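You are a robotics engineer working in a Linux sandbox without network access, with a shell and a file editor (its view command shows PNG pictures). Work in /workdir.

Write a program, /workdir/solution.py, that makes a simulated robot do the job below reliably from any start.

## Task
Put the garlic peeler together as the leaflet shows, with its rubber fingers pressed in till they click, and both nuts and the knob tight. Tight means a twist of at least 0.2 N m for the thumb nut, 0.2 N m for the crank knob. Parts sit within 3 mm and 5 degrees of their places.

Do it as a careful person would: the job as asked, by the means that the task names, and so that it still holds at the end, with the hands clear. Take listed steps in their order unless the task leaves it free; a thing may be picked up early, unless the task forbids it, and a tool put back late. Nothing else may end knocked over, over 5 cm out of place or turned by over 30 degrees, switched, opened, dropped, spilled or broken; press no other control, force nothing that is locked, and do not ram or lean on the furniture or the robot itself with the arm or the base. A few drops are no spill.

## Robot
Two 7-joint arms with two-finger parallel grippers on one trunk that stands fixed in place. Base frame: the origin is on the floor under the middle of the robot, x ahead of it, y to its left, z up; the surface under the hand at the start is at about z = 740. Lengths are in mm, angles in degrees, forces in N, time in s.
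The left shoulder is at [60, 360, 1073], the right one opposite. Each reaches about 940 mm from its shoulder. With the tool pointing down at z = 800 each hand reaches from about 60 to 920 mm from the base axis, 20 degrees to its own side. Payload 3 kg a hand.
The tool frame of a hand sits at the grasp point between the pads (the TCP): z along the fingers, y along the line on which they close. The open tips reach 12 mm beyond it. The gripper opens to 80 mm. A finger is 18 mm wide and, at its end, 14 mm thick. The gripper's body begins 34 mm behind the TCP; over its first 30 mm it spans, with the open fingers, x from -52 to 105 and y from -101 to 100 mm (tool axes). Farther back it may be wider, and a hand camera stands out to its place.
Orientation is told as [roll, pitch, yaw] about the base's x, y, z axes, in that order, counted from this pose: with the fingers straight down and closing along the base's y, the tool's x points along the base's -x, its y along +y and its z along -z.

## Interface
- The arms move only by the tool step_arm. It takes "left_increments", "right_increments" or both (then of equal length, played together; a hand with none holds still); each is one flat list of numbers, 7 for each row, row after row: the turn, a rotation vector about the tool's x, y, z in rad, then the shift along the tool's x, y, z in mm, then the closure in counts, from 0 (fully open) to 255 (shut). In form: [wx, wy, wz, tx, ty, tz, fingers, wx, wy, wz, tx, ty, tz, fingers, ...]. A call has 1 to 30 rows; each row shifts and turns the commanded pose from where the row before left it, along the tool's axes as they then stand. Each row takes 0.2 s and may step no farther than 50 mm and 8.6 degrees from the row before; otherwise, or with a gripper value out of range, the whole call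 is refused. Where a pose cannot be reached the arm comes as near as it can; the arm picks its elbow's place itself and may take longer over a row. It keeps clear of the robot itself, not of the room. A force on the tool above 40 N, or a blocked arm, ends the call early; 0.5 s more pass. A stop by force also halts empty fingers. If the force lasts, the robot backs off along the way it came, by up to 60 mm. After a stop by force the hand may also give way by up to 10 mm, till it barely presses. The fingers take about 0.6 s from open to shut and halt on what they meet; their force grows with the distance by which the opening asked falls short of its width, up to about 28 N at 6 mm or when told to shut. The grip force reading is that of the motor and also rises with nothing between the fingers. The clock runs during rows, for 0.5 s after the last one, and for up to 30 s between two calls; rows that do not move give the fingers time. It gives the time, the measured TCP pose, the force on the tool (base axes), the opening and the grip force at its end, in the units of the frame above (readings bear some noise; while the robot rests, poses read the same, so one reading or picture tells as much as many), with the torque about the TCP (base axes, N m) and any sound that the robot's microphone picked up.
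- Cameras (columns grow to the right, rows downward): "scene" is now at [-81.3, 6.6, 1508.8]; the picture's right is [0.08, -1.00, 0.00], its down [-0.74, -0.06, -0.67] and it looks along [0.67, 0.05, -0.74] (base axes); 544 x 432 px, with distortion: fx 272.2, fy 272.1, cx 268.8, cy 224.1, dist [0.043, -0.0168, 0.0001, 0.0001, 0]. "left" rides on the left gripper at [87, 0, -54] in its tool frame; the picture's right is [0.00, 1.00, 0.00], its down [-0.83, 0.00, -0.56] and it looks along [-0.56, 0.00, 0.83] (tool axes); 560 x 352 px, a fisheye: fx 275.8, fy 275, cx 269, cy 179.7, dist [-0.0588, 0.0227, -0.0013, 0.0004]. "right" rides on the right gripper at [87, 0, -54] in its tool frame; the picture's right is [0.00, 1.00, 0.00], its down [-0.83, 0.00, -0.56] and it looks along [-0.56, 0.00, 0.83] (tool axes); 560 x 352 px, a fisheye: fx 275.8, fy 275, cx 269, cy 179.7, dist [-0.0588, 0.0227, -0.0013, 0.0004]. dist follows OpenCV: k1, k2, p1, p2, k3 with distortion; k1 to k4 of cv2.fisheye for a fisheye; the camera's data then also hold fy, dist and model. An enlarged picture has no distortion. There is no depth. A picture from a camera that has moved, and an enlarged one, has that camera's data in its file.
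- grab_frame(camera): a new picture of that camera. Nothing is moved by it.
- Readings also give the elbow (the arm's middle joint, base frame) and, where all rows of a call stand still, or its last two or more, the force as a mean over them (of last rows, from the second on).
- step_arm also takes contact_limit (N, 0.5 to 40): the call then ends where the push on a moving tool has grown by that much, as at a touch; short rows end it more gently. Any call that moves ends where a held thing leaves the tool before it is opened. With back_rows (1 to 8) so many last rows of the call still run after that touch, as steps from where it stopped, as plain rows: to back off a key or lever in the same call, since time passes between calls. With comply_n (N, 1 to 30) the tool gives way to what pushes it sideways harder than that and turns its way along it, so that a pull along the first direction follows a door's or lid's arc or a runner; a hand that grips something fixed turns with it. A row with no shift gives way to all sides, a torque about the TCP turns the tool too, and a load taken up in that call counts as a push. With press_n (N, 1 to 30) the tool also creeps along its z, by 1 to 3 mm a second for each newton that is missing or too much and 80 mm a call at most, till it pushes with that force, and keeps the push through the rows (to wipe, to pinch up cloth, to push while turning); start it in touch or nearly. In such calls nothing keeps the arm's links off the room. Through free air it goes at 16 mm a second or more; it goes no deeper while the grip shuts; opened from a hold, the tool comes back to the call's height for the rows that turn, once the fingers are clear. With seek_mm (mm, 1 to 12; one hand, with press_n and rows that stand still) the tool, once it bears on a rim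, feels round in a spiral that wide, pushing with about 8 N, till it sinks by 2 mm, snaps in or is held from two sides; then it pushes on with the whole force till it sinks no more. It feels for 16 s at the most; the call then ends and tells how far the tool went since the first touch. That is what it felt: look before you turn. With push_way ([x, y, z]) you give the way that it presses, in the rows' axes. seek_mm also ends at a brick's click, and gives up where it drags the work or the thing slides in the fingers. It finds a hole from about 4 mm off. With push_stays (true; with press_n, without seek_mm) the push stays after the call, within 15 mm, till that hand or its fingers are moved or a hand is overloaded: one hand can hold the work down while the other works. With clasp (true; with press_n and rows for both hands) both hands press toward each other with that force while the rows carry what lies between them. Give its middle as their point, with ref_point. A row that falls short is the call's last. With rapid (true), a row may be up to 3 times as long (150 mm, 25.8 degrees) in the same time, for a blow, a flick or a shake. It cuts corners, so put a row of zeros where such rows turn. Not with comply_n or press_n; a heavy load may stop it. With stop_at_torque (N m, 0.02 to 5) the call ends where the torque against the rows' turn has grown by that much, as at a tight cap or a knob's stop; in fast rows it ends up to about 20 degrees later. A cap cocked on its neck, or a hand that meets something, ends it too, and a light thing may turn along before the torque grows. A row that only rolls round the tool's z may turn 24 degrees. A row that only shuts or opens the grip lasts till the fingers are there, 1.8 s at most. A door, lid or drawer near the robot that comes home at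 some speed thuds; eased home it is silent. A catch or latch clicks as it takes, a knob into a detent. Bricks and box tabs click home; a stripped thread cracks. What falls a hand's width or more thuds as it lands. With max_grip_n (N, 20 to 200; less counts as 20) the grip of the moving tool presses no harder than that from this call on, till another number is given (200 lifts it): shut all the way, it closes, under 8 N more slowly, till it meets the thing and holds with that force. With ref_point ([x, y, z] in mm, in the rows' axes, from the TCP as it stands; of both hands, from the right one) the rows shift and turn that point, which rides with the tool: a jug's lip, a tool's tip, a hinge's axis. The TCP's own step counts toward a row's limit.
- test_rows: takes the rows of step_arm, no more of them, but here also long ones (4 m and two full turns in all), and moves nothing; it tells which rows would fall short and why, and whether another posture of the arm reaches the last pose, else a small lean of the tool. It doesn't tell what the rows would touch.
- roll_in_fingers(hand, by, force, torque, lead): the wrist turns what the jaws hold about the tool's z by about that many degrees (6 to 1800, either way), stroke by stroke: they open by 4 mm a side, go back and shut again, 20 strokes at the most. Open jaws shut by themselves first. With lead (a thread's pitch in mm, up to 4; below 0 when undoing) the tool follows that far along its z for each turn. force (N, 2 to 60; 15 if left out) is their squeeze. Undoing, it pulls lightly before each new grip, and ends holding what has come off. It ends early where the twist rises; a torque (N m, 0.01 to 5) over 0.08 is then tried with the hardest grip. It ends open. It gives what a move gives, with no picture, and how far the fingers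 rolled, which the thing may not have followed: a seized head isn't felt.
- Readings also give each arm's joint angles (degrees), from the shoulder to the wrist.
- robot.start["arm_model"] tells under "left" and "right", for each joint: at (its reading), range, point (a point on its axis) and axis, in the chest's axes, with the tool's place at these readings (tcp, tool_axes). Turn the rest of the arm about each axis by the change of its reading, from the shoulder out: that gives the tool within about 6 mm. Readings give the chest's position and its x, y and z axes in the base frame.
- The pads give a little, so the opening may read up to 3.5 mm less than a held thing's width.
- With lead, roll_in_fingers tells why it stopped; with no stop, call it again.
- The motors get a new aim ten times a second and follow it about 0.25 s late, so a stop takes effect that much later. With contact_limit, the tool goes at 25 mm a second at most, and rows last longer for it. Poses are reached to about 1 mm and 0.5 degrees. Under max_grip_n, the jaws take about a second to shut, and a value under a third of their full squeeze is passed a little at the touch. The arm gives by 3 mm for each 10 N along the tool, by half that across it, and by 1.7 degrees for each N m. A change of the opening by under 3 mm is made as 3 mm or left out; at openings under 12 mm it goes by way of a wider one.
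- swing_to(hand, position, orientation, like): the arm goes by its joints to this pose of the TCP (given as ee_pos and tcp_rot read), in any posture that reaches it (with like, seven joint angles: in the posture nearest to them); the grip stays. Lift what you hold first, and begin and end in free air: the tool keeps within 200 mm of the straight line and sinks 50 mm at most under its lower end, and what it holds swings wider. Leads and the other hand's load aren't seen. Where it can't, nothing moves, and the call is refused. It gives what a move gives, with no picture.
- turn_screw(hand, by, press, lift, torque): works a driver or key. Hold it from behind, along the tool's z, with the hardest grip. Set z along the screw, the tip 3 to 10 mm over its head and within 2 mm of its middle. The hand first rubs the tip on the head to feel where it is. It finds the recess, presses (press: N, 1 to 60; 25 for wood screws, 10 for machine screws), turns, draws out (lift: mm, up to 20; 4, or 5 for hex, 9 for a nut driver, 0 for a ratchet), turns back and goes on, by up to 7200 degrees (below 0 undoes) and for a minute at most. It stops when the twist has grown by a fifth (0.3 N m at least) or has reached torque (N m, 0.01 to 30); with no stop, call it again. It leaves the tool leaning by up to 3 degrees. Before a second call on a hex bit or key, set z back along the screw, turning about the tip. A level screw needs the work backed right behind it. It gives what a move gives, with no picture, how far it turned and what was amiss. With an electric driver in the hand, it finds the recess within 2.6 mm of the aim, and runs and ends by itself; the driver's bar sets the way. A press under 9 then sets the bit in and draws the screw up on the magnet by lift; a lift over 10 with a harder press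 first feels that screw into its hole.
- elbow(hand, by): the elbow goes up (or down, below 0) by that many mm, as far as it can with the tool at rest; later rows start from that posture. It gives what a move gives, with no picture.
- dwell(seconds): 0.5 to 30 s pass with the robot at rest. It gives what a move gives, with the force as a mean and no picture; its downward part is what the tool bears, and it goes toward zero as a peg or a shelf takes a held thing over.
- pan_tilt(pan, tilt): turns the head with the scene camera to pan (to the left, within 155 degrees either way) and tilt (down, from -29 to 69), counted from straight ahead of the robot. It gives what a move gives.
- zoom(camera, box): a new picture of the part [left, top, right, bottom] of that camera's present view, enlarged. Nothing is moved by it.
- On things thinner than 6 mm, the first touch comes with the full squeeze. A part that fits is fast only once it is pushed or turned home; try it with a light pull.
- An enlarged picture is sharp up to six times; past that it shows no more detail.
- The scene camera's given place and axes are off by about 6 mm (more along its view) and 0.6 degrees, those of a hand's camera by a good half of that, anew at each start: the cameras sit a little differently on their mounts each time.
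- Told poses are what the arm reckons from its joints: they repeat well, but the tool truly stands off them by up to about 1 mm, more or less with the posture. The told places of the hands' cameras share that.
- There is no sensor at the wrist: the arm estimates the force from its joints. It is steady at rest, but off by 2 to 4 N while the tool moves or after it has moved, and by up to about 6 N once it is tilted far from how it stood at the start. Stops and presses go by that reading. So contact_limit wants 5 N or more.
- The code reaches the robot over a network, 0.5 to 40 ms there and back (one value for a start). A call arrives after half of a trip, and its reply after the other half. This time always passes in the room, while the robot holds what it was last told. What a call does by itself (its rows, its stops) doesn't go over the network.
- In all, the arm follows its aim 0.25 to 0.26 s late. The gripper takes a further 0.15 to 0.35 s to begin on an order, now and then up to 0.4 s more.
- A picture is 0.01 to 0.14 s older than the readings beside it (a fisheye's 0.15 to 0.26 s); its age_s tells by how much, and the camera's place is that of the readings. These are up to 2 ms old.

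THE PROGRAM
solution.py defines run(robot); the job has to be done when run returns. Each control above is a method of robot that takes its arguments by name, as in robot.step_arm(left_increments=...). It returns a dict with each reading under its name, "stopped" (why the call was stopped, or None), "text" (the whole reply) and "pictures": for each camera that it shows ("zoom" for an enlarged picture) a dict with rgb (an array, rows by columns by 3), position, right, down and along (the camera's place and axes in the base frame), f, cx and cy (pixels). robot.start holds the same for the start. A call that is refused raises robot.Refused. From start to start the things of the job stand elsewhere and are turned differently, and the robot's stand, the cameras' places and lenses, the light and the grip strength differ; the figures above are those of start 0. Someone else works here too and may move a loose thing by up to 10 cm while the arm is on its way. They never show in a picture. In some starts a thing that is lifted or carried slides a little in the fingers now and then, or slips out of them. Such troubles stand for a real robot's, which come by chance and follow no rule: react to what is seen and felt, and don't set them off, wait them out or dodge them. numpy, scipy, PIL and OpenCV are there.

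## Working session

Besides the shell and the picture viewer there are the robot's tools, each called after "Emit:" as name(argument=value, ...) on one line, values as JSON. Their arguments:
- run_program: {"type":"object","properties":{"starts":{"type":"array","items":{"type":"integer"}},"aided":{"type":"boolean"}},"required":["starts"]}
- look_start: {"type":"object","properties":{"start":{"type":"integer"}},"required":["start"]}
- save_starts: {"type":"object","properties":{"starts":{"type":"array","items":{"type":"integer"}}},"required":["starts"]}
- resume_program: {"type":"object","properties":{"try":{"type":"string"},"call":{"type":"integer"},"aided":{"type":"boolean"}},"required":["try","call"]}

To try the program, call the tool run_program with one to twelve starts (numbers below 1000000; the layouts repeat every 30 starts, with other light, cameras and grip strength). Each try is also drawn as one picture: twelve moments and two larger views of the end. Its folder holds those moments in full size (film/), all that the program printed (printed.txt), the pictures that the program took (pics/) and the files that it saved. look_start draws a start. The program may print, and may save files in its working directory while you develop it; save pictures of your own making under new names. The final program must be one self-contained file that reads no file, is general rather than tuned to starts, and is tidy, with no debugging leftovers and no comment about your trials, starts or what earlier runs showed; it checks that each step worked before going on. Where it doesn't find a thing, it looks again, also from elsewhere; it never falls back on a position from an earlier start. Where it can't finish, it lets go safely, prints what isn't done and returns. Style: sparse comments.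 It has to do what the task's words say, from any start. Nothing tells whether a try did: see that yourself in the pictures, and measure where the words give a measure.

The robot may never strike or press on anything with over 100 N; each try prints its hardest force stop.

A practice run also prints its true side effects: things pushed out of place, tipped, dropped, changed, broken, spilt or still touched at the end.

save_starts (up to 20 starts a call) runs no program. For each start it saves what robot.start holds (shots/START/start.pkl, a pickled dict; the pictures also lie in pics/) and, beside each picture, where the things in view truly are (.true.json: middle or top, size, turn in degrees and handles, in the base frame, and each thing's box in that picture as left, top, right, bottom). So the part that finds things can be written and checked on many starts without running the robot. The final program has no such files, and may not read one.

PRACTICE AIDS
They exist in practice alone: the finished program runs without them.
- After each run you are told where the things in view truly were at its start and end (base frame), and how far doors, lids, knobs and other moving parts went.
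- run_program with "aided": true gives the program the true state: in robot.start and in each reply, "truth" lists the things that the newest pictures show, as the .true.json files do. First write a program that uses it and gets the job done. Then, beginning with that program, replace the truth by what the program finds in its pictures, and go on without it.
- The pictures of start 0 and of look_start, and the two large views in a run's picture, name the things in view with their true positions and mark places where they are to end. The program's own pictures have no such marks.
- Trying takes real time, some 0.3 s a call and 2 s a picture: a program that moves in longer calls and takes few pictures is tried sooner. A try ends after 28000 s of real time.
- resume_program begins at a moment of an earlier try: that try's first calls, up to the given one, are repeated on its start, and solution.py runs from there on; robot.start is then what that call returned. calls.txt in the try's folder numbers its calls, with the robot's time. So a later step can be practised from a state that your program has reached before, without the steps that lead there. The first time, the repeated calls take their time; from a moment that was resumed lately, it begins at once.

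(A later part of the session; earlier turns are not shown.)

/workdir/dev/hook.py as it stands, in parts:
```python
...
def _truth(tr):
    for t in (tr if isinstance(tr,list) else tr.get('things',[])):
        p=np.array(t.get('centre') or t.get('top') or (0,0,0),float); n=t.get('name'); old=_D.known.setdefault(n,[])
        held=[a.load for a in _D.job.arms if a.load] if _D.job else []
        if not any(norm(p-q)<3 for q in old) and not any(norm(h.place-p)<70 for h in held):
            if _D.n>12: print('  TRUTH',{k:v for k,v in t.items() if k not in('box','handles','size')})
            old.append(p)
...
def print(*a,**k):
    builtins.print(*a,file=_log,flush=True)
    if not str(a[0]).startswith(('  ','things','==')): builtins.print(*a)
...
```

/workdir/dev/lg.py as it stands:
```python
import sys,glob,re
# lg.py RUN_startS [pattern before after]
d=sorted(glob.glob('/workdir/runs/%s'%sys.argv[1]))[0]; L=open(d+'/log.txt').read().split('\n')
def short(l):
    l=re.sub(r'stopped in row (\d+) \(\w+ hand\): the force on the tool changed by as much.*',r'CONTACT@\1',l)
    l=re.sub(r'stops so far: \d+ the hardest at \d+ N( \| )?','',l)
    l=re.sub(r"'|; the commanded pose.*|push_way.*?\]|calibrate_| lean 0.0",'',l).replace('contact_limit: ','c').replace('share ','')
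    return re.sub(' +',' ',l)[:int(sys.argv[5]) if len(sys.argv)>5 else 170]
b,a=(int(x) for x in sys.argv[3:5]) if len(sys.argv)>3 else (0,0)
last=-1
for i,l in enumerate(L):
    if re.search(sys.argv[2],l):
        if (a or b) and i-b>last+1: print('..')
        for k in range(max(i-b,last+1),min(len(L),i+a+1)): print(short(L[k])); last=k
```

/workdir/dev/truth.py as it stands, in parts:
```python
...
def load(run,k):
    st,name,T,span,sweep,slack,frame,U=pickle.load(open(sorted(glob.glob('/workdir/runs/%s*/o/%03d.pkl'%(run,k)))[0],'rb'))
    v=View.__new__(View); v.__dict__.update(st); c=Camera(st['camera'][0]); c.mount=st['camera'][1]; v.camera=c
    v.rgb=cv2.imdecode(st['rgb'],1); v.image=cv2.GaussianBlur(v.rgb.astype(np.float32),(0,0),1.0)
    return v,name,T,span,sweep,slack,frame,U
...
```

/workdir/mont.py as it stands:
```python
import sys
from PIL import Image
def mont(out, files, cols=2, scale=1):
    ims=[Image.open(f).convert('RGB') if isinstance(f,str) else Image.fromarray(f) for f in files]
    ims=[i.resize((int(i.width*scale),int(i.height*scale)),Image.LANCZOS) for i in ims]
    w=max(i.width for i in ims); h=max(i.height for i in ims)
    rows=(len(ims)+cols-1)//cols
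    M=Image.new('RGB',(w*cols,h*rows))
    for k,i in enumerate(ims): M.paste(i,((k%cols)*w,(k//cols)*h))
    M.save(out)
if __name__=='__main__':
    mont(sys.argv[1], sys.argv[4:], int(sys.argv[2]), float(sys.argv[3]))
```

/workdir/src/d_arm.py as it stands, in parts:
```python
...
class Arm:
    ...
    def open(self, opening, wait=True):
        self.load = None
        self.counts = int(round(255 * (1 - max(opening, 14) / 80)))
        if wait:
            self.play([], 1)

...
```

View /workdir/v/a.png

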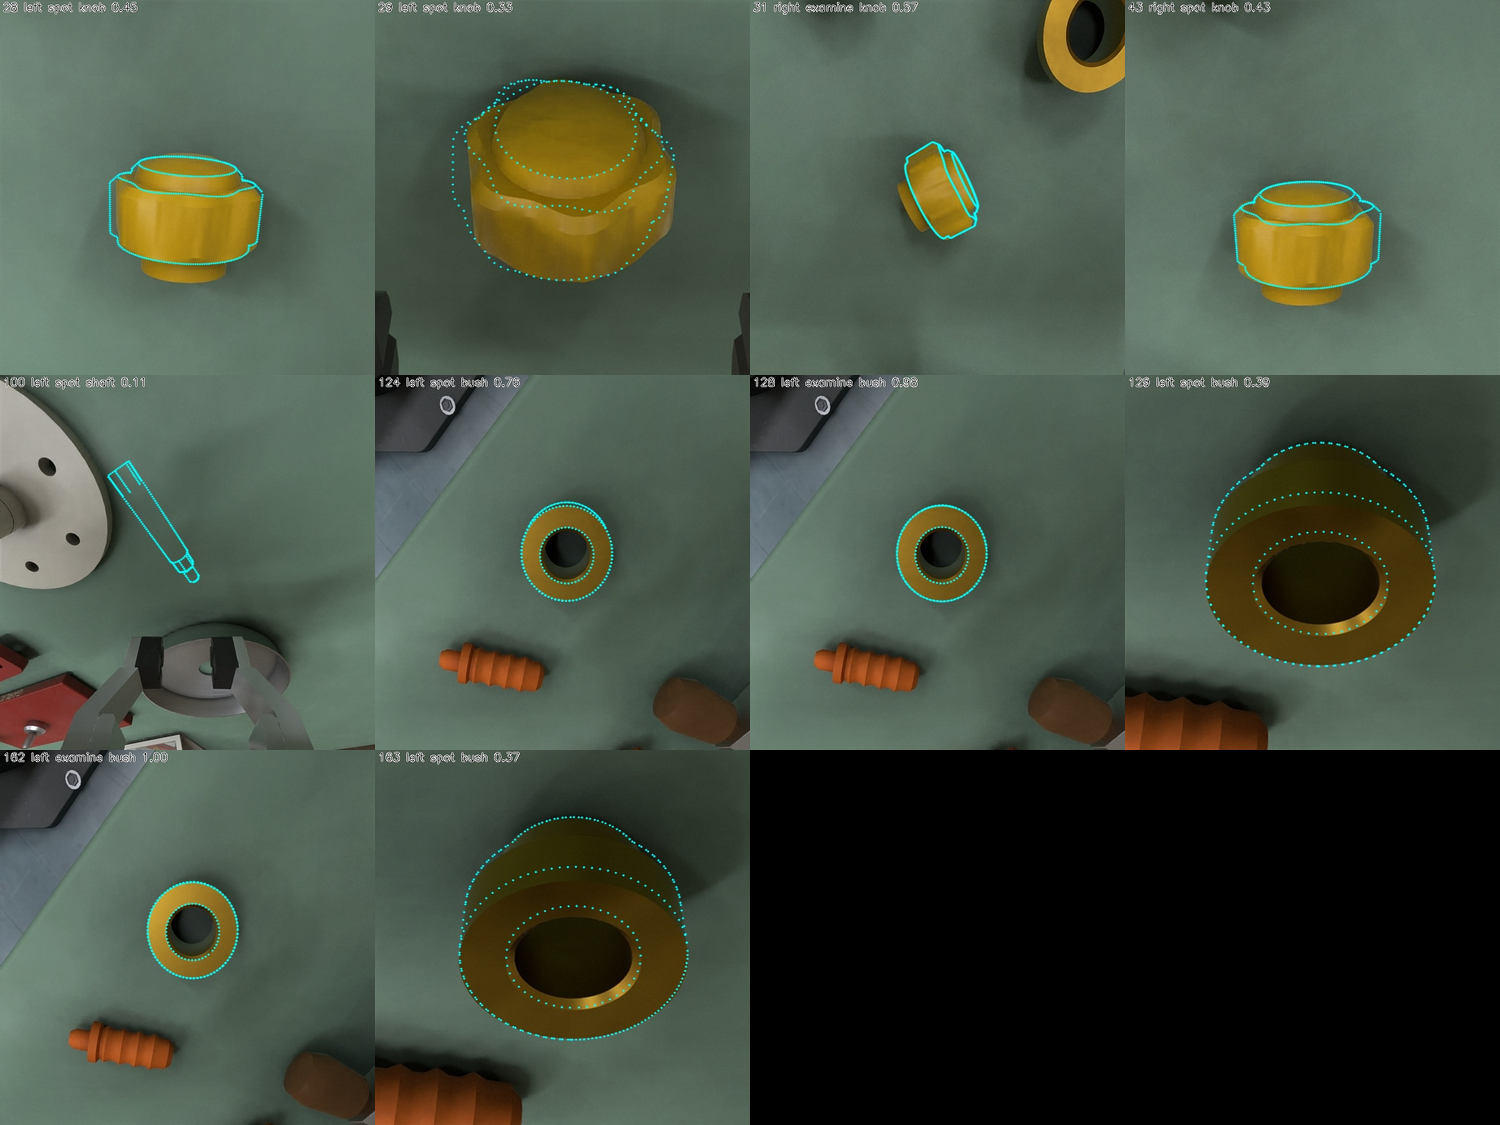

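```bash
cd /workdir; for s in 4 12 14; do echo "--- $s"; grep -n '!!\|== drop\|TRUTH\|travel failed' runs/030_start$s/log.txt | sed -e "s/'name': //; s/'foot_top_z.*//; s/'centre'//; s/<lambda.*//" | cut -c1-190 | awk '{ if ($0 ~ /TRUTH/) {last=$0} else { if (last!="") print last; last=""; print $0} }' | grep -B1 '!!\|travel failed' | grep -v '^--'; done
```

```text
--- 4
46:  TRUTH {'brass bush', : [420.0, 90.0, 749.0], 'yaw': 2.0, 'tilt': 0, 
50:  !! Lost('the knob is not where it was') spot:1284 < take:1338 < set_aside:1450 < fetch:1549 < 
68:  !! Lost('the knob is not where it was') spot:1284 < measure:1319 < take:1330 < set_aside:1450 < fetch:1549 < 
114:  TRUTH {'peeler crank', : [539.0, 342.0, 753.0], 'yaw': -28.0, 'tilt': 87, 
139:  !! Trouble('the crank is out of reach') make_room:1463 < set_aside:1442 < fetch:1549 < 
148:  !! Trouble('the crank is out of reach') make_room:1463 < set_aside:1442 < fetch:1549 < 
204:  TRUTH {'peeler crank', : [500.0, 90.0, 753.0], 'yaw': -74.0, 'tilt': 87, 
217:  !! Lost('the shaft is not where it was') spot:1284 < measure:1319 < take:1330 < fetch:1551 < 
221:  !! Trouble('the shaft is out of reach') make_room:1463 < set_aside:1442 < fetch:1549 < 
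273:  TRUTH {'brass bush', : [420.0, 61.0, 749.0], 'yaw': -116.0, 'tilt': 0, 
283:  !! Lost('the bush is not where it was') spot:1284 < take:1338 < fetch:1551 < 
329:  TRUTH {'brass bush', : [421.0, 51.0, 752.0], 'yaw': -8.0, 'tilt': 66, 
355:  !! Lost('the bush is not where it was') spot:1284 < take:1338 < fetch:1551 < 
492:  TRUTH {'thumb nut', : [583.0, 344.0, 748.0], 'yaw': -106.0, 'tilt': 0, 
495:  travel failed: goal [ 389.   61. 1100.    0.   -0.   14.] at [446.  20. 930. -35. -37.   8.] joints [-100.7, 48.7, 64.1, 122.2, -164.0, -32.5, 103.1] strain 1.52
505:  travel failed: goal [ 389.   61. 1100.    0.   -0.   14.] at [441.  22. 936. -32. -37.  10.] joints [-102.4, 44.5, 64.1, 123.6, -162.4, -32.6, 104.7] strain 3.02
--- 12
53:  TRUTH {'peeler crank', : [419.0, 250.0, 753.0], 'yaw': -48.0, 'tilt': 86, 
62:  !! Trouble('the crank is out of reach') make_room:1463 < set_aside:1442 < fetch:1549 < 
71:  !! Trouble('the crank is out of reach') make_room:1463 < set_aside:1442 < fetch:1549 < 
140:== drop shaft t 471 real 437
161:  !! Lost('the shaft is not where it was') spot:1284 < measure:1319 < take:1330 < set_aside:1450 < fetch:1549 < 
180:  !! Trouble('the shaft is out of reach') make_room:1463 < set_aside:1442 < fetch:1549 < 
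192:== drop bush t 618 real 581
246:  !! Lost('the bush is not where it was') spot:1284 < measure:1319 < take:1330 < fetch:1551 < 
332:== drop nut t 1047 real 1040
381:  !! Lost('the nut is not where it was') spot:1284 < take:1338 < fetch:1551 < 
405:  !! Lost('the nut is not where it was') spot:1284 < take:1338 < fetch:1551 < 
421:== drop crank t 1290 real 1272
471:  !! Lost('the crank is not where it was') spot:1284 < measure:1319 < take:1330 < fetch:1551 < 
478:  !! Trouble('a crank is not to be seen') fetch:1543 < 
--- 14
88:  TRUTH {'drive shaft', : [470.0, -18.0, 839.0], 'yaw': 72.0, 'tilt': 46, 
96:  !! Trouble('the shaft is not seen by the other hand') receive:1595 < hand_over:1576 < fetch:1555 < 
129:== drop nut t 425 real 382
144:  !! Lost('the nut is not where it was') spot:1284 < measure:1319 < take:1330 < fetch:1551 < 
228:  TRUTH {'brass bush', : [415.0, 9.0, 752.0], 'yaw': 105.0, 'tilt': 65, 
250:  !! Lost('the bush is not where it was') spot:1284 < take:1338 < fetch:1551 < 
258:  !! Trouble('a bush is not to be seen') fetch:1543 < 
336:== drop nut t 961 real 915
351:  !! Lost('the nut is not where it was') spot:1284 < measure:1319 < take:1330 < fetch:1551 < 
407:  TRUTH {'thumb nut', : [449.0, 53.0, 754.0], 'yaw': -43.0, 'tilt': 90, 
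416:  !! Lost('the nut is not where it was') spot:1284 < take:1338 < fetch:1551 < 
495:== drop shaft t 1313 real 1298
496:  !! Trouble('the shaft is out of reach') make_room:1463 < set_aside:1442 < fetch:1549 < 
509:  TRUTH {'peeler crank', : [631.0, 210.0, 764.0], 'yaw': 91.0, 'tilt': 0, 
521:  !! Lost('the shaft is not where it was') spot:1284 < measure:1319 < take:1330 < fetch:1551 < 
566:  TRUTH {'thumb nut', : [448.0, -34.0, 754.0], 'yaw': 136.0, 'tilt': 90, 
581:  !! Lost('the nut is not where it was') spot:1284 < measure:1319 < take:1330 < fetch:1551 < 
621:  !! Lost('the nut is not where it was') spot:1284 < measure:1319 < take:1330 < set_aside:1450 < fetch:1549 < 
```

```bash
cd /workdir; grep -h "elbow" runs/030_start4/log.txt | sed -e 's/{.*} //; s/e\[.*w[0-9.]* //' | cut -c1-110 | tail -32; echo; for r in runs/02[79]_start*/log.txt; do echo $r $(grep -c elbow $r) $(grep elbow $r | sed -e 's/.*w[0-9.]* \[//; s/\].*//' | awk '{printf "%s:%s ", $1, $3}'); done
```

```text
  #58 t116 elbow r p[249.2 -698.4 1101.5] [-47 -30 -13 144 -7 66 -25] 
  #190 t349 elbow l p[466.9 430.3 865.9] [-64 14 30 154 95 63 -157] 
  #203 t398 elbow l p[540.7 321.5 831.3] [-19 17 22 140 -14 25 -52] 
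  #233 t456 elbow l p[488.5 -278.9 858.8] [41 58 24 64 -23 63 -24] 
  #259 t497 elbow l p[247.4 699.9 1101.3] [-163 68 124 139 -51 93 13] 
  #262 t533 elbow l p[555.2 355.7 831.1] [-29 19 27 138 -19 26 37] 
  #265 t539 elbow l p[476.2 266.3 834.3] [-44 15 51 150 -30 24 -82] 
  #268 t542 elbow l p[527.2 319.1 820.0] [-36 20 37 142 -30 24 -91] 
  #284 t570 elbow l p[498.4 54.6 796.5] [26 27 8 129 -8 24 -122] 
  #336 t655 elbow l p[250.8 700.1 1100.0] [-35 -32 -23 143 -12 67 -20] 
  #361 t706 elbow r p[249.2 -699.3 1098.3] [-45 -30 -14 144 -8 66 -24] 
  #364 t714 elbow r p[361.9 5.2 772.9] [33 30 26 134 -87 54 -25] 
  #382 t746 elbow r p[420.1 57.2 805.8] [32 28 20 131 56 8 -96] 
  #385 t755 elbow l p[250.8 698.3 1101.9] [-45 -30 -14 143 -8 67 -24] 
  #418 t819 elbow l p[414.1 66.1 806.3] [-3 26 30 137 -124 4 100] 
  #441 t871 elbow r p[420.1 56.5 805.5] [24 29 28 133 45 5 -88] 
  #443 t878 elbow l p[249.7 698.4 1102.7] [-164 67 124 139 -50 92 13] 
  #446 t888 elbow l p[461.3 17.5 831.7] [14 23 26 130 -22 32 12] 
  #464 t921 elbow l p[414.6 64.7 805.8] [-3 26 30 137 -124 4 100] 
  #487 t969 elbow r p[420.4 57.3 805.5] [17 30 32 134 32 3 -79] 
  #489 t977 elbow l p[250.3 699.5 1101.1] [-164 66 124 139 -50 92 13] 
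  #492 t987 elbow l p[460.2 18.9 830.5] [8 24 30 130 -25 32 13] 
  #508 t1015 elbow l p[461.7 -95.2 828.8] [32 32 17 114 -15 36 -72] 
  #522 t1036 elbow l p[381.0 -239.4 856.3] [89 54 -21 78 -34 76 107] 
  #534 t1059 elbow l p[250.0 700.8 1099.8] [-35 -32 -23 143 -13 67 -20] 
  #581 t1148 elbow l p[452.2 120.6 805.5] [-10 24 34 138 18 32 -128] 
  #600 t1190 elbow r p[538.6 -305.7 857.6] [-58 42 36 145 -69 -32 8] 
  #620 t1236 elbow r p[251.7 -701.6 1099.7] [-164 66 123 138 -50 92 12] 
  #623 t1244 elbow r p[650.1 -114.1 870.1] [20 41 17 92 -53 77 -42] 
  #710 t1395 elbow l p[530.6 400.2 864.7] [-86 67 45 132 -109 -30 13] 
  #715 t1400 elbow l p[478.2 516.0 930.4] [-101 49 64 122 -164 -32 103] 

runs/027_start1/log.txt 67 -63:93 -163:124 -44:56 -77:58 -50:-10 -77:58 -162:124 28:29 -162:123 32:24 -78:62 -74:59 -163:123 44:14 -162:123 23:24 -50:-9 -62:92 -162:123 -48:60 -80:61 -46:-13 -76:60 -163:123 44:14 -163:124 37:20 -54:-6 -62:93 -163:123 -23:35 -79:60 -35:-23 -75:59 -163:124 43:15 -164:124 -29:41 -74:63 -131:144 -117:117 -76:14 32:25 -163:124 21:25 -79:61 -76:60 -162:123 28:29 -163:123 -50:62 -82:60 -74:59 -162:123 38:19 -163:123 -35:47 -75:62 -74:62 -164:123 33:24 -163:123 -52:64 -82:60 -78:61 -163:123 38:20
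runs/027_start10/log.txt 17 -14:38 -13:37 9:23 -14:37 14:18 -40:-19 -45:70 8:24 35:22 19:20 -38:-20 -38:63 -36:-22 -36:60 -8:40 33:24 -51:-9
runs/027_start2/log.txt 21 42:22 43:22 -54:-6 -46:74 -23:50 5:30 50:12 -43:70 44:-18 -41:68 31:2 -23:21 -12:16 -44:-15 -41:68 -8:25 -35:-23 -38:65 40:22 -54:-6 42:20
runs/027_start4/log.txt 32 -36:-22 -37:64 8:26 61:-17 -38:-20 -41:69 23:22 -42:70 26:15 89:-154 -41:68 164:-128 164:-92 164:-121 -36:-22 -12:39 -2:36 -31:61 -29:38 -15:9 -40:-18 -38:65 -123:154 -130:156 -143:162 -50:-9 25:16 14:30 -164:123 -36:63 -38:67 42:22
runs/027_start6/log.txt 19 -46:73 -10:22 -41:-18 -45:73 -19:45 14:21 43:15 -47:-12 -24:50 -55:-5 -36:63 26:7 3:14 35:11 -32:-25 -41:68 3:30 -41:-18 -50:-10
runs/027_start7/log.txt 17 -36:-22 -10:36 13:21 -53:-7 -47:74 41:13 -46:-14 -32:60 38:20 -44:71 39:20 -48:-11 -42:-17 -35:62 -46:53 -4:9 -37:-22
runs/027_start8/log.txt 53 29:-24 -35:-23 -44:71 -18:53 4:31 -43:-16 -44:71 -30:56 16:26 -42:-16 -43:70 -26:54 25:8 35:20 -42:-16 -50:-10 -46:73 -47:74 10:24 38:20 -76:62 -46:-13 -76:58 -162:123 -6:32 -28:40 -74:62 -163:124 -33:45 -162:123 -2:28 -77:58 -31:43 -162:123 -3:29 -26:38 -71:62 -25:37 -71:9 -6:32 -34:46 -74:60 -27:39 -79:60 -162:123 -7:33 -32:44 -76:61 -163:123 -51:63 -82:61 -164:124 -2:29
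runs/027_start9/log.txt 60 -65:93 -163:124 -15:40 -39:74 64:2 -41:-18 -64:92 -163:123 3:27 -43:-16 -64:92 -163:123 -3:32 35:15 -45:-14 -96:122 -164:124 48:17 -49:-11 -56:82 48:-26 -80:17 26:20 -33:-25 17:23 -75:62 -76:58 -163:124 36:18 -76:62 -163:123 -51:64 -80:59 -163:123 32:22 -78:61 -162:123 -47:59 -162:123 11:36 16:26 -79:63 -162:123 -25:37 -77:59 -162:124 0:51 15:26 -77:62 -162:124 -50:62 -82:61 -162:123 32:17 -77:60 -163:123 -33:45 -72:62 -163:124 26:22
runs/029_start11/log.txt 22 -35:-22 -41:69 -27:57 39:6 -38:-20 -43:70 45:18 -54:-6 -15:42 27:32 4:30 -44:-15 -45:73 61:-27 10:25 -37:64 51:7 -37:-22 -32:-25 -40:67 -45:-14 50:17
runs/029_start12/log.txt 18 -35:-23 -44:72 54:-26 -46:74 29:5 8:27 -37:64 41:-38 37:9 -43:-16 -34:61 17:27 -45:72 57:13 99:-162 49:-20 -40:-18 12:28
runs/029_start14/log.txt 27 -48:76 -114:159 -112:164 -49:-11 -100:125 -163:124 -46:73 -34:68 -126:152 -126:155 -110:151 -163:124 -45:73 -36:67 45:27 -47:74 -34:31 -44:71 50:-37 -90:119 -126:155 -118:146 -121:153 -130:156 -40:-18 -87:23 53:15
runs/029_start9/log.txt 21 -65:92 -164:123 -18:43 -40:75 47:18 -81:109 -163:123 36:25 -39:-19 -63:91 -163:123 0:30 -47:-12 -64:91 -164:124 24:10 21:30 -34:-24 -64:92 -163:123 36:26
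```

```bash
cd /workdir; sed -n '478,497p' runs/030_start4/log.txt | cut -c1-220; python - <<'E'
import pickle
s=pickle.load(open('/workdir/shots/0/start.pkl','rb'))
print(s['arm_model']['left']['range'], s['arm_model']['right']['range'])
E
```

```text
  #684 t1358 dwell r {'seconds': 0.5} p[250.9 -699.6 1101.9] e[0.9 0.4 1.9] F[-1 -2 -1] w36.8  
  > things [('leaflet', [855, -47]), ('base', [700, 49]), ('bar', [578, 52]), ('rails', [578, 52]), ('block', [489, -185]), ('rotor', [483, 280]), ('pan', [708, 316]), ('drum', [691, -181]), ('shaft', [522, 140]), ('fing
== drop nut t 1358 real 1392
  [214] l spot nut share 0.85 d[0.4 0.1 0. ] r[0.  0.  1.1] -> [422.3 182.6 740. ] yaw -0.3 lean 0.0
  [215] l examine nut share 0.40 d[6.5 0.2 1.9] r[-3.  -2.2 55.3] -> [417.6 187.7 755.3] yaw -34.7 lean 86.5
  [216] l examine nut share 0.60 d[-2.5 -0.9  4.2] r[ 0.1 -1.1 -0. ] -> [422.2 182.6 760.2] yaw -0.0 lean 178.9
  [217] l examine nut share 0.84 d[0.4 0.1 0. ] r[ 0.1  0.1 -0.3] -> [422.3 182.7 740. ] yaw -0.3 lean 0.1
  [218] l spot nut share 0.83 d[0.5 0.  0. ] r[-0.   0.   0.1] -> [422.8 182.7 740. ] yaw -60.1 lean 0.0
      both 0.59 d[-0.5  0.2  0.5] -> [422.5 183.1 740.5] yaw -60.0 lean 1.5
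  #700 t1382  l {'contact_limit': 9} p[422.2 183.3 755.7] e[-0.0 0.4 -0.5] F[-1 -1 4] w37.0  
  > grasp nut [422. 183. 741.] w27.0/27.0 cost 0.0 gap 20.7
  [219] l check_hold nut share 0.88 d[0.1 0.1 0.2] r[ 1.  -0.8  0.2] -> [422.4 182.6 779.9] yaw -60.2 lean 0.4
held nut [-0.6 -0.4 15.3] yaw -179.6 lean 178.6
  TRUTH {'name': 'thumb nut', 'centre': [576.0, 355.0, 845.0], 'yaw': -123.0, 'tilt': 73, 'foot_top_z': [824.0, 866.0]}
  TRUTH {'name': 'thumb nut', 'centre': [583.0, 344.0, 748.0], 'yaw': -106.0, 'tilt': 0, 'foot_top_z': [740.0, 757.0]}
  #707 t1392  l  p[571.1 359.8 846.3] e[1.1 -0.2 -0.3] F[0 -3 4] w60.0  heard: thud
  #710 t1395 elbow l {'hand': 'left' 'by': 400} p[530.6 400.2 864.7] e[0.7 -0.4 -0.5] F[-1 -3 3] w60.0 [-86 67 45 132 -109 -30 13] 
  travel failed: goal [ 389.   61. 1100.    0.   -0.   14.] at [446.  20. 930. -35. -37.   8.] joints [-100.7, 48.7, 64.1, 122.2, -164.0, -32.5, 103.1] strain 1.52
FAILED nut ^^^^^^^^^^^^^^^
  File "solution.py", line 1897, in _trav
[[-164.0, 164.0], [-99.0, 99.0], [-164.0, 164.0], [6.0, 174.0], [-164.0, 164.0], [-33.0, 179.0], [-209.0, 119.0]] [[-164.0, 164.0], [-99.0, 99.0], [-164.0, 164.0], [6.0, 174.0], [-164.0, 164.0], [-33.0, 179.0], [-209.0, 119.0]]
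```

```bash
cd /workdir; grep -H "Trouble:" runs/0[12]*/printed.txt | sed -e 's/runs.//; s/.printed.txt:Trouble://' | sort | uniq -c | awk '{c=$1; $1=""; print $0" x"c}' | cut -c1-100 | grep -v "^ 01[0-8]" | head -70; python dev/lg.py 027_start1 'slipped' 8 6 170 | cut -c1-170
```

```text
 025_start13 the left camera could not be checked x7
 025_start13/printed.txt:<run_path>.Trouble: giving up x1
 026_start0 a crank is not to be seen x6
 026_start0 the crank is not where it was x1
 026_start0 the finger could not be gripped x2
 026_start0 the left arm falls short x1
 026_start0 the pan is not where it was x1
 026_start0/printed.txt:<run_path>.Trouble: giving up x1
 026_start13 a crank is not to be seen x6
 026_start13 the crank is not where it was x1
 026_start13/printed.txt:<run_path>.Trouble: giving up x1
 026_start3 the right arm falls short x7
 026_start3/printed.txt:<run_path>.Trouble: giving up x1
 026_start5 a crank is not to be seen x6
 026_start5 the bush does not go in x2
 026_start5 the crank is not where it was x1
 026_start5/printed.txt:<run_path>.Trouble: giving up x1
 027_start1 the finger is not where it was x1
 027_start1 the finger is out of reach x9
 027_start1/printed.txt:<run_path>.Trouble: giving up x1
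 027_start10 the drum slipped out of the fingers x1
 027_start10 the finger could not be gripped x1
 027_start10 the finger is not where it was x1
 027_start10 the nut does not get tight x1
 027_start10 the nut is not where it was x1
 027_start10 the nut is out of reach x5
 027_start10/printed.txt:<run_path>.Trouble: giving up x1
 027_start2 the finger could not be gripped x1
 027_start2 the pan is not where it was x1
 027_start2 the right arm falls short x1
 027_start2 the rotor has slid in the hand x3
 027_start4 the finger has slid in the hand x1
 027_start4 the right arm falls short x1
 027_start6 the finger is out of reach x1
 027_start8 the base is not where it was x6
 027_start8 the nut does not get tight x1
 027_start8 the pan has slid in the hand x2
 027_start8/printed.txt:<run_path>.Trouble: giving up x1
 027_start9 the base is not where it was x6
 027_start9 the finger is not where it was x1
 027_start9 the nut does not get tight x1
 027_start9/printed.txt:<run_path>.Trouble: giving up x1
 029_start11 the bush is not where it was x6
 029_start11 the bush slipped out of the fingers x1
 029_start11 the finger has slid in the hand x1
 029_start11 the nut has slid in the hand x1
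 029_start11 the pan is not where it was x1
 029_start11/printed.txt:<run_path>.Trouble: giving up x1
 029_start9 the knob is not where it was x1
 029_start9 the knob is out of reach x6
 029_start9/printed.txt:<run_path>.Trouble: giving up x1
```

```bash
cd /workdir; python dev/lg.py 027_start1 'finger is not where' 16 3 150 | cut -c1-150; python dev/lg.py 027_start10 'drum slipped' 6 8 150 | cut -c1-150;  python dev/lg.py 029_start11 'bush slipped' 6 4 150 | cut -c1-150
```

```text
..
 both 0.75 d[-0.7 0.4 0.4] -> [431. 4.4 816.6] yaw -90.0 lean 46.4
 #110 t220 r {c8} p[429.6 -21.1 840.5] e[-1.0 0.3 -0.5] F[-2 -2 1] w28.0 
 #116 t228 elbow l {hand: left by: 400} p[430.2 84.6 915.2] e[-0.0 -0.3 0.3] F[0 -1 -2] w28.0 [-63 10 93 150 78 30 -131] 
 [32] r check_hold finger 0.60 d[ 0.6 -0.6 0.2] r[-0. -0.9 0. ] -> [431.7 3.2 816.9] yaw -89.8 lean 47.3
 [33] r check_hold finger 0.64 d[-2.5 2.1 0.3] r[ 0.1 -0.1 -1.5] -> [431.5 5.7 816.8] yaw -89.7 lean 44.8
 TRUTH {name: rubber finger, centre: [579.0, 113.0, 846.0], yaw: 122.0, tilt: 2, foot_top_z: [825.0, 866.0]}
 [34] r spot rotor 0.94 d[-1.2 1.1 -2.9] r[-0. -0. 0.] -> [585.5 100.7 762.1] yaw 30.4
 [35] r check_hold finger 0.68 d[-0.4 -0.1 -0. ] r[-0.5 0.6 -0.8] -> [620.5 79.5 782.9] yaw -58.6 lean 1.0
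 #126 t247 r {c9} p[621.7 77.3 806.6] e[0.8 0.2 3.7] F[-2 0 3] w12.6 CONTACT@10
 > lower left [0.1 0.6 2.7] tilt 0.3 F[-1.5, -0.4, 2.9]
 #127 t249 r {c18} p[622.2 77.6 806.0] e[0.5 0.3 14.4] F[0 -1 5] w12.6 CONTACT@10
 #128 t253 r {c30} p[624.3 80.9 801.8] e[2.1 3.3 16.8] F[-7 -2 31] w12.9 
 TRUTH {name: rubber finger, centre: [640.0, 118.0, 782.0], yaw: 34.0, tilt: 91, foot_top_z: [773.0, 791.0]}
 #136 t267 r {c34} p[621.1 80.4 803.3] e[0.0 0.0 0.3] F[0 0 2] w0.0 
 > pressed snap False left [ 0.1 2.2 -0.6] tilt 2.3 F[-0.4, 0.6, 1.8]
 [36] r spot finger 0.06 d[ 3.9 4.7 -0.2] r[ 0. -0. -0.] -> [625. 85.1 766.8] yaw -59.6
 !! Lost(the finger is not where it was) spot:1227 < fit:1618
Trouble: the finger is not where it was
 #145 t282 dwell r {seconds: 0.5} p[251.9 -699.3 1100.8] e[1.9 0.7 0.8] F[-1 -1 -1] w14.0 
 #153 t288 elbow l {hand: left by: 400} p[249.4 699.5 1100.6] e[-0.6 -0.5 0.6] F[1 0 -2] w28.0 [-163 68 124 139 -51 93 14] 
 #156 t295 elbow l {hand: left by: 400} p[528.7 200.3 902.8] e[0.3 0.4 0.4] F[0 -1 -1] w28.0 [-44 10 56 145 -72 13 79] 
..
 > put down at [570. -30. 740.]
 [107] l spot drum 0.95 d[-0.3 0.6 0.7] r[-0. 0. -0.] -> [ 693.7 -195.3 740.7] yaw -1.9
 [108] l spot drum 0.95 d[-0.2 -0. 0.2] r[-0. 0. -0.] -> [ 693.5 -195.3 741. ] yaw -151.9
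 both 0.95 d[ 0.1 -0. -0.1] -> [ 693.6 -195.3 740.9] yaw -151.9
 #489 t849 l {c9} p[662.1 -135.9 811.9] e[0.1 0.2 0.2] F[1 -2 -1] w14.8 
 #492 t853 l p[662.5 -136.4 837.2] e[0.5 -0.3 0.5] F[1 -2 -1] w0.0 stopped in row 5 (left hand): the held thing left the tool
 !! Lost(the drum slipped out of the fingers) check_load:832 < play:822 < slide:843 < grasp:1281 < g:1740 < take:1261 < fetch:1458 < fit:1611
Trouble: the drum slipped out of the fingers
 TRUTH {name: peeling drum, centre: [697.0, -196.0, 776.0], yaw: 51.0, tilt: 0, foot_top_z: [740.0, 813.0]}
 #496 t864 dwell r {seconds: 0.5} p[249.9 -699.8 1099.9] e[-0.1 0.2 -0.1] F[-1 0 -1] w24.0 
 > things [(leaflet, [809, 208]), (bar, [570, -31]), (block, [435, -85]), (drum, [697, -198]), (knob, [359, -103]), (bush, [432, 194]), (nut, [444, 25
 [109] l spot drum 0.97 d[-0.2 0.8 0.8] r[-0. -0. 0.] -> [ 697.1 -196.8 740.8] yaw -1.1
 [110] l spot drum 0.96 d[-0.1 0.1 -0.2] r[-0. 0. -0.] -> [ 697. -196.7 740.7] yaw -151.1
 both 0.97 d[ 0.1 -0. 0. ] -> [ 697.1 -196.7 740.7] yaw -151.1
 #511 t883 l {c9} p[664.8 -138.4 812.5] e[0.4 -0.6 -0.6] F[0 -2 -1] w15.0 
 > grasp drum [ 697. -197. 741.] w3.0/4.7 cost 0.0 gap 28.0
..
 #732 t1605 r {c9} p[305.2 133.5 763.7] e[0.2 0.1 0.1] F[0 1 0] w38.0 
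 > grasp bush [305. 133. 740.] w26.6/28.0 cost 0.0 gap 28.0
 [163] r check_hold bush 0.97 d[-0.8 -1.5 0.3] r[ 0.4 0.2 -0. ] -> [306.1 132.6 779.2] yaw 104.9 lean 0.8
 TRUTH {name: brass bush, centre: [435.0, 209.0, 751.0], yaw: -121.0, tilt: 180, foot_top_z: [742.0, 760.0]}
 #738 t1613 r p[463.6 172.8 863.7] e[-173.7 2.1 -58.0] F[-2 0 0] w0.0 stopped in row 6 (right hand): the held thing left the tool
 travel failed: goal [784. 43. 922. 0. 0. -3.] at [668. 53. 864. 0. 0. -4.] joints [31.8, 38.2, 23.8, 98.8, -19.3, 47.2, -29.8] strain 0.22
 !! Lost(the bush slipped out of the fingers) check_load:834 < play:824 < travel:913 < _trav:1802 < measure:1247 < sight_seat:1537 < insert:1549 < fit
Trouble: the bush slipped out of the fingers
 #742 t1625 dwell r {seconds: 0.5} p[250.5 -699.5 1099.9] e[0.5 0.5 -0.1] F[0 -1 1] w0.0 
 > things [(leaflet, [1060, 100]), (block, [390, -135]), (knob, [406, -8]), (bush, [428, 207]), (crank, [408, 477])] missing []
 [164] r spot bush 0.35 d[ 7.9 1.2 -0.8] r[0. 0. 0.] -> [436. 208.1 739.2] yaw -0.2
 !! Lost(the bush is not where it was) spot:1235 < measure:1249 < take:1260 < fetch:1470 < fit:1629
```

```bash
cd /workdir; for s in 12 14; do echo "--- $s"; grep -B1 '!! Lost\|!! Trouble(.the shaft is not seen' runs/030_start$s/log.txt | grep '^  \[' | cut -c1-50; done; python dev/lg.py 030_start12 '!! Lost..the (nut|crank)' 14 0 130 | grep -v "TRUTH\|elbow" | cut -c1-120 | awk 'NR%1==0' | sed -e 's/ d\[.*->//' | head -50
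```

```text
--- 12
  [67] r spot shaft share 0.36 d[-2.2  4.7 -0.7] r
  [122] l spot bush share 0.09 d[-5.1  1.  -0. ] r
  [193] r spot nut share 0.32 d[-0.1  0.7  0.1] r[
  [207] r spot nut share 0.32 d[-0.3  0.2 -0.3] r[
  [239] l spot crank share 0.41 d[-1.3 -0.4  1. ] 
--- 14
  [43] r receive shaft share 0.44 d[0.  0.1 0.1] r
  [65] r examine nut share 0.13 d[16.6 -3.6 -2.9] 
  [132] r spot bush share 0.18 d[-6.7 -5.9  0. ] r
  [165] r examine nut share 0.16 d[ 15.4 -12.3  -1
  [209] r spot nut share 0.36 d[ 0.6  0.3 -1.2] r[
  [266] l examine shaft share 0.00 d[-16.5  -9.4  
  [290] r examine nut share 0.16 d[10.7 15.7  0.4]
  [326] r spot nut share 0.40 d[ 1.6 -0.  -1.4] r[
..
 [181] r examine nut 0.34 [405. 76.1 753.5] yaw -128.6 lean 89.6
 [182] r examine nut 0.46 [403. 73.8 760.3] yaw 14.6 lean 177.4
 [183] r examine nut 0.31 [401.8 73.6 741.2] yaw 30.2 lean 1.2
 [184] r examine nut 0.27 [406.8 75.8 760.6] yaw -126.4 lean 92.4
 [185] r examine nut 0.44 [403. 73.7 760.7] yaw 15.2 lean 177.5
 [186] r examine nut 0.36 [404.3 71.5 751. ] yaw 22.7 lean 1.4
 [187] r examine nut 0.34 [387.7 49.6 772.5] yaw 50.2 lean 92.8
 [188] r examine nut 0.42 [404.2 70.8 769.7] yaw -25.9 lean 179.5
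 [189] r examine nut 0.27 [404.7 69.9 755.8] yaw -29.7 lean 1.7
 [190] r examine nut 0.36 [391.3 47.2 782.1] yaw 50.8 lean 92.8
 [191] r examine nut 0.32 [401.8 71. 783.5] yaw 14.4 lean 176.2
 [192] r examine nut 0.16 [402.4 63.4 766.3] yaw 15.6 lean 0.3
 [193] r spot nut 0.32 [402.9 74.5 760.4] yaw -46.5 lean 177.4
 !! Lost(the nut is not where it was) spot:1284 < take:1338 < fetch:1551 < <lambda>:1923
..
 [195] r examine nut 0.42 [404.6 76.6 747.8] yaw -128.3 lean 91.6
 [196] r examine nut 0.47 [403. 73.7 760.6] yaw 14.3 lean 176.6
 [197] r examine nut 0.34 [402.2 73.7 740.3] yaw 23.9 lean 1.3
 [198] r examine nut 0.29 [406.1 76.4 760.7] yaw -123.6 lean 91.9
 [199] r examine nut 0.46 [403.3 73.1 762.3] yaw 10.5 lean 178.1
 [200] r examine nut 0.31 [404.3 72.2 749.2] yaw 26.9 lean 2.3
 [201] r examine nut 0.41 [414.3 69.2 772.5] yaw 148.4 lean 89.9
 [202] r examine nut 0.26 [404.7 73. 769.1] yaw 14.0 lean 178.3
 [203] r examine nut 0.22 [405.8 68.6 756.8] yaw -28.9 lean 2.4
 [204] r examine nut 0.31 [368.2 75.9 781.7] yaw 82.2 lean 89.4
 [205] r examine nut 0.29 [401.9 70.1 783.9] yaw 15.1 lean 178.4
 [206] r examine nut 0.23 [401.8 63.7 765. ] yaw 17.5 lean 1.5
 [207] r spot nut 0.32 [402.8 73.8 760.3] yaw -46.8 lean 176.6
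 !! Lost(the nut is not where it was) spot:1284 < take:1338 < fetch:1551 < <lambda>:1923
..
 both 0.70 [510.7 -29.6 759.9] yaw 84.9 lean 95.7
 #689 t1392 r {c9} p[448.7 13.1 758.3] e[0.3 1.4 2.5] F[0 0 8] w31.7 
 > grasp crank [511. -30. 760.] w21.6/22.0 cost 1.7 gap -1.0
 #698 t1408 r {c9} p[447.4 0.0 796.4] e[-0.9 0.9 12.3] F[1 3 0] w21.6 CONTACT@18
 > lower left [-0.7 0.7 11.1] tilt 0.1 F[1.1, 3.0, 0.5]
 > put down at [512. -10. 748.]
 [234] l spot crank 0.34 [505.2 -5.2 748.6] yaw 178.9 lean 25.0
 [235] l examine crank 0.36 [459.5 68.1 753. ] yaw -157.9 lean 89.2
 [236] l examine crank 0.87 [513.1 -49.3 755.8] yaw -154.7 lean 98.0
 [237] l examine crank 0.38 [495.3 -24.8 816.2] yaw 115.0 lean 154.2
 [238] l examine crank 0.42 [480.4 58.3 742.2] yaw -114.8 lean 3.6
 [239] l spot crank 0.41 [512. -49.1 756.8] yaw -153.8 lean 98.0
 !! Lost(the crank is not where it was) spot:1284 < measure:1319 < take:1330 < fetch:1551 < <lambda>:1915
```

```bash
cd /workdir; python - <<'E'
import sys; sys.path[:0]=['/workdir']
from mont import mont
f=lambda s,k:'/workdir/runs/030_start%d/o/%03d.jpg'%(s,k)
mont('/workdir/v/a.png',[f(12,67),f(12,122),f(12,182),f(12,193),f(12,236),f(12,239),f(14,43),f(14,65),f(14,132),f(14,165),f(14,209),f(14,266),f(14,290),f(14,326),f(4,100)],5,0.55)
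E
```

```text
(no output)
```

View /workdir/v/a.png

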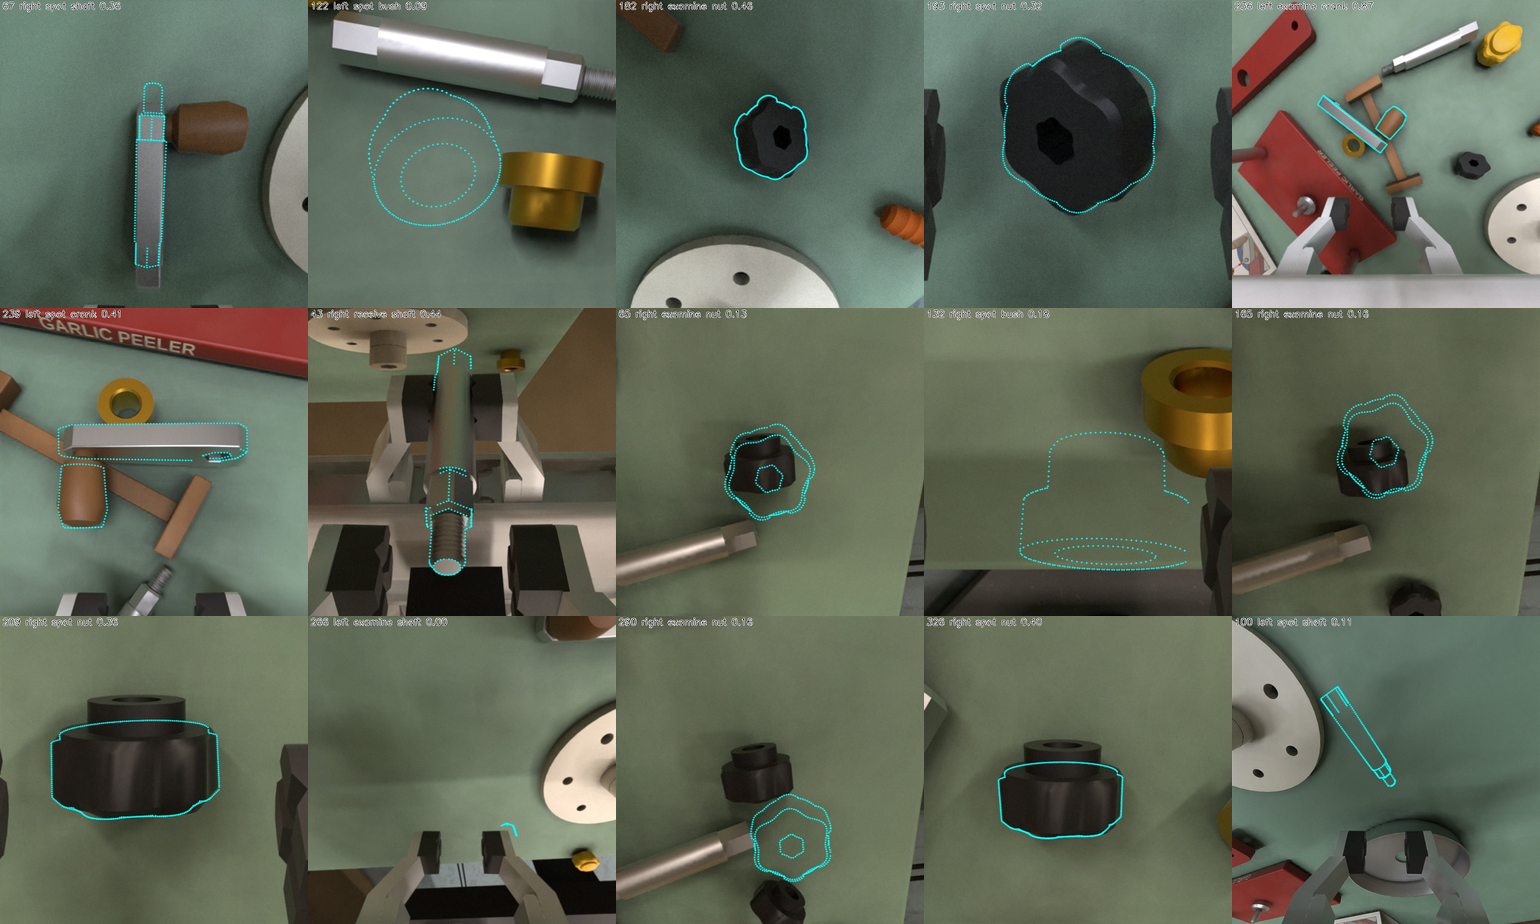

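```bash
cd /workdir; cp -r src /tmp/src_ctx8; cat /tmp/ed.py; cat dev/xlib.py | head -30; cat mont.py; cat dev/tv.py | head -40
```

```text
def sub(f,a,b,n=1):
    s=open(f).read(); assert s.count(a)==n,(f,a,s.count(a)); open(f,'w').write(s.replace(a,b))
def between(f,a,b,new):
    s=open(f).read(); i=s.index(a); j=s.index(b,i+1) if b else len(s); open(f,'w').write(s[:i]+new+s[j:])
A,B,C,D,E,F,G=('/workdir/src/%s.py'%n for n in('a_shapes','b_vision','c_survey','d_arm','e_plan','f_job','g_steps'))
import numpy as np, pickle, time, cv2
from scipy.spatial.transform import Rotation as Rot
D0=np.diag([-1.,1,-1])
def rz(a): return Rot.from_euler('z',a,degrees=True).as_matrix()
def ry(a): return Rot.from_euler('y',a,degrees=True).as_matrix()
def rx(a): return Rot.from_euler('x',a,degrees=True).as_matrix()
def R_of(rpy): return Rot.from_euler('xyz',rpy,degrees=True).as_matrix()@D0
def ori(yaw,tilt=0): return rz(yaw)@ry(tilt)@D0
class X:
    def __init__(s,robot):
        s.r=robot; s.last=robot.start; s.g={h:int(np.clip(255*(1-robot.start[h+'_grip_width']/80),0,255)) for h in('left','right')}; s.pics=[]
    def pose(s,h): return np.array(s.last[h+'_ee_pos'],float),R_of(s.last[h+'_tcp_rot'])
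    def rows(s,h,p,R,step=40,g=None):
        p0,R0=s.pose(h); p=np.array(p,float)
        rv=Rot.from_matrix(R0.T@R).as_rotvec()
        n=int(max(1,np.ceil(np.linalg.norm(p-p0)/step),np.ceil(np.linalg.norm(rv)/0.14)))
        out=[];Rk=R0
        for k in range(n):
            out+=list(rv/n)+list(Rk.T@(p-p0)/n)+[s.g[h] if g is None else g]
            Rk=Rk@Rot.from_rotvec(rv/n).as_matrix()
        return [float(v) for v in out]
    def step(s,h,rows,**k):
        t=time.time()
        s.last=s.r.step_arm(**{h+'_increments':rows},**k); s.dt=time.time()-t
        return s.last
    def go(s,h,p,R,step=40,g=None,**k):
        if g is not None: s.g[h]=g
        r=s.rows(h,p,R,step)+[0,0,0,0,0,0,s.g[h]]*3
        for i in range(0,len(r),210): s.step(h,r[i:i+210],**k)
        p1,R1=s.pose(h)
import sys
from PIL import Image
def mont(out, files, cols=2, scale=1):
    ims=[Image.open(f).convert('RGB') if isinstance(f,str) else Image.fromarray(f) for f in files]
    ims=[i.resize((int(i.width*scale),int(i.height*scale)),Image.LANCZOS) for i in ims]
    w=max(i.width for i in ims); h=max(i.height for i in ims)
    rows=(len(ims)+cols-1)//cols
    M=Image.new('RGB',(w*cols,h*rows))
    for k,i in enumerate(ims): M.paste(i,((k%cols)*w,(k//cols)*h))
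    M.save(out)
if __name__=='__main__':
    mont(sys.argv[1], sys.argv[4:], int(sys.argv[2]), float(sys.argv[3]))
import sys,pickle,time; sys.path[:0]=['/workdir']
from mont import mont
for f in ('a_shapes','b_vision','c_survey'): exec(open(f'/workdir/src/{f}.py').read())
np.set_printoptions(suppress=True,linewidth=150,precision=2)
def draw(v,shape,T,gain=1.4):
    im=np.clip(v.rgb*gain,0,255).astype(np.uint8).copy()
    for u in v.outline(shape,T,200)[1]: cv2.circle(im,(int(u[0]*8),int(u[1]*8)),8,(0,255,255),-1,cv2.LINE_AA,3)
    return im
def desc(T): return '%s yaw %.1f lean %.1f'%(T[:3,3].round(2),bearing(T[:,0]),lean(T))
```

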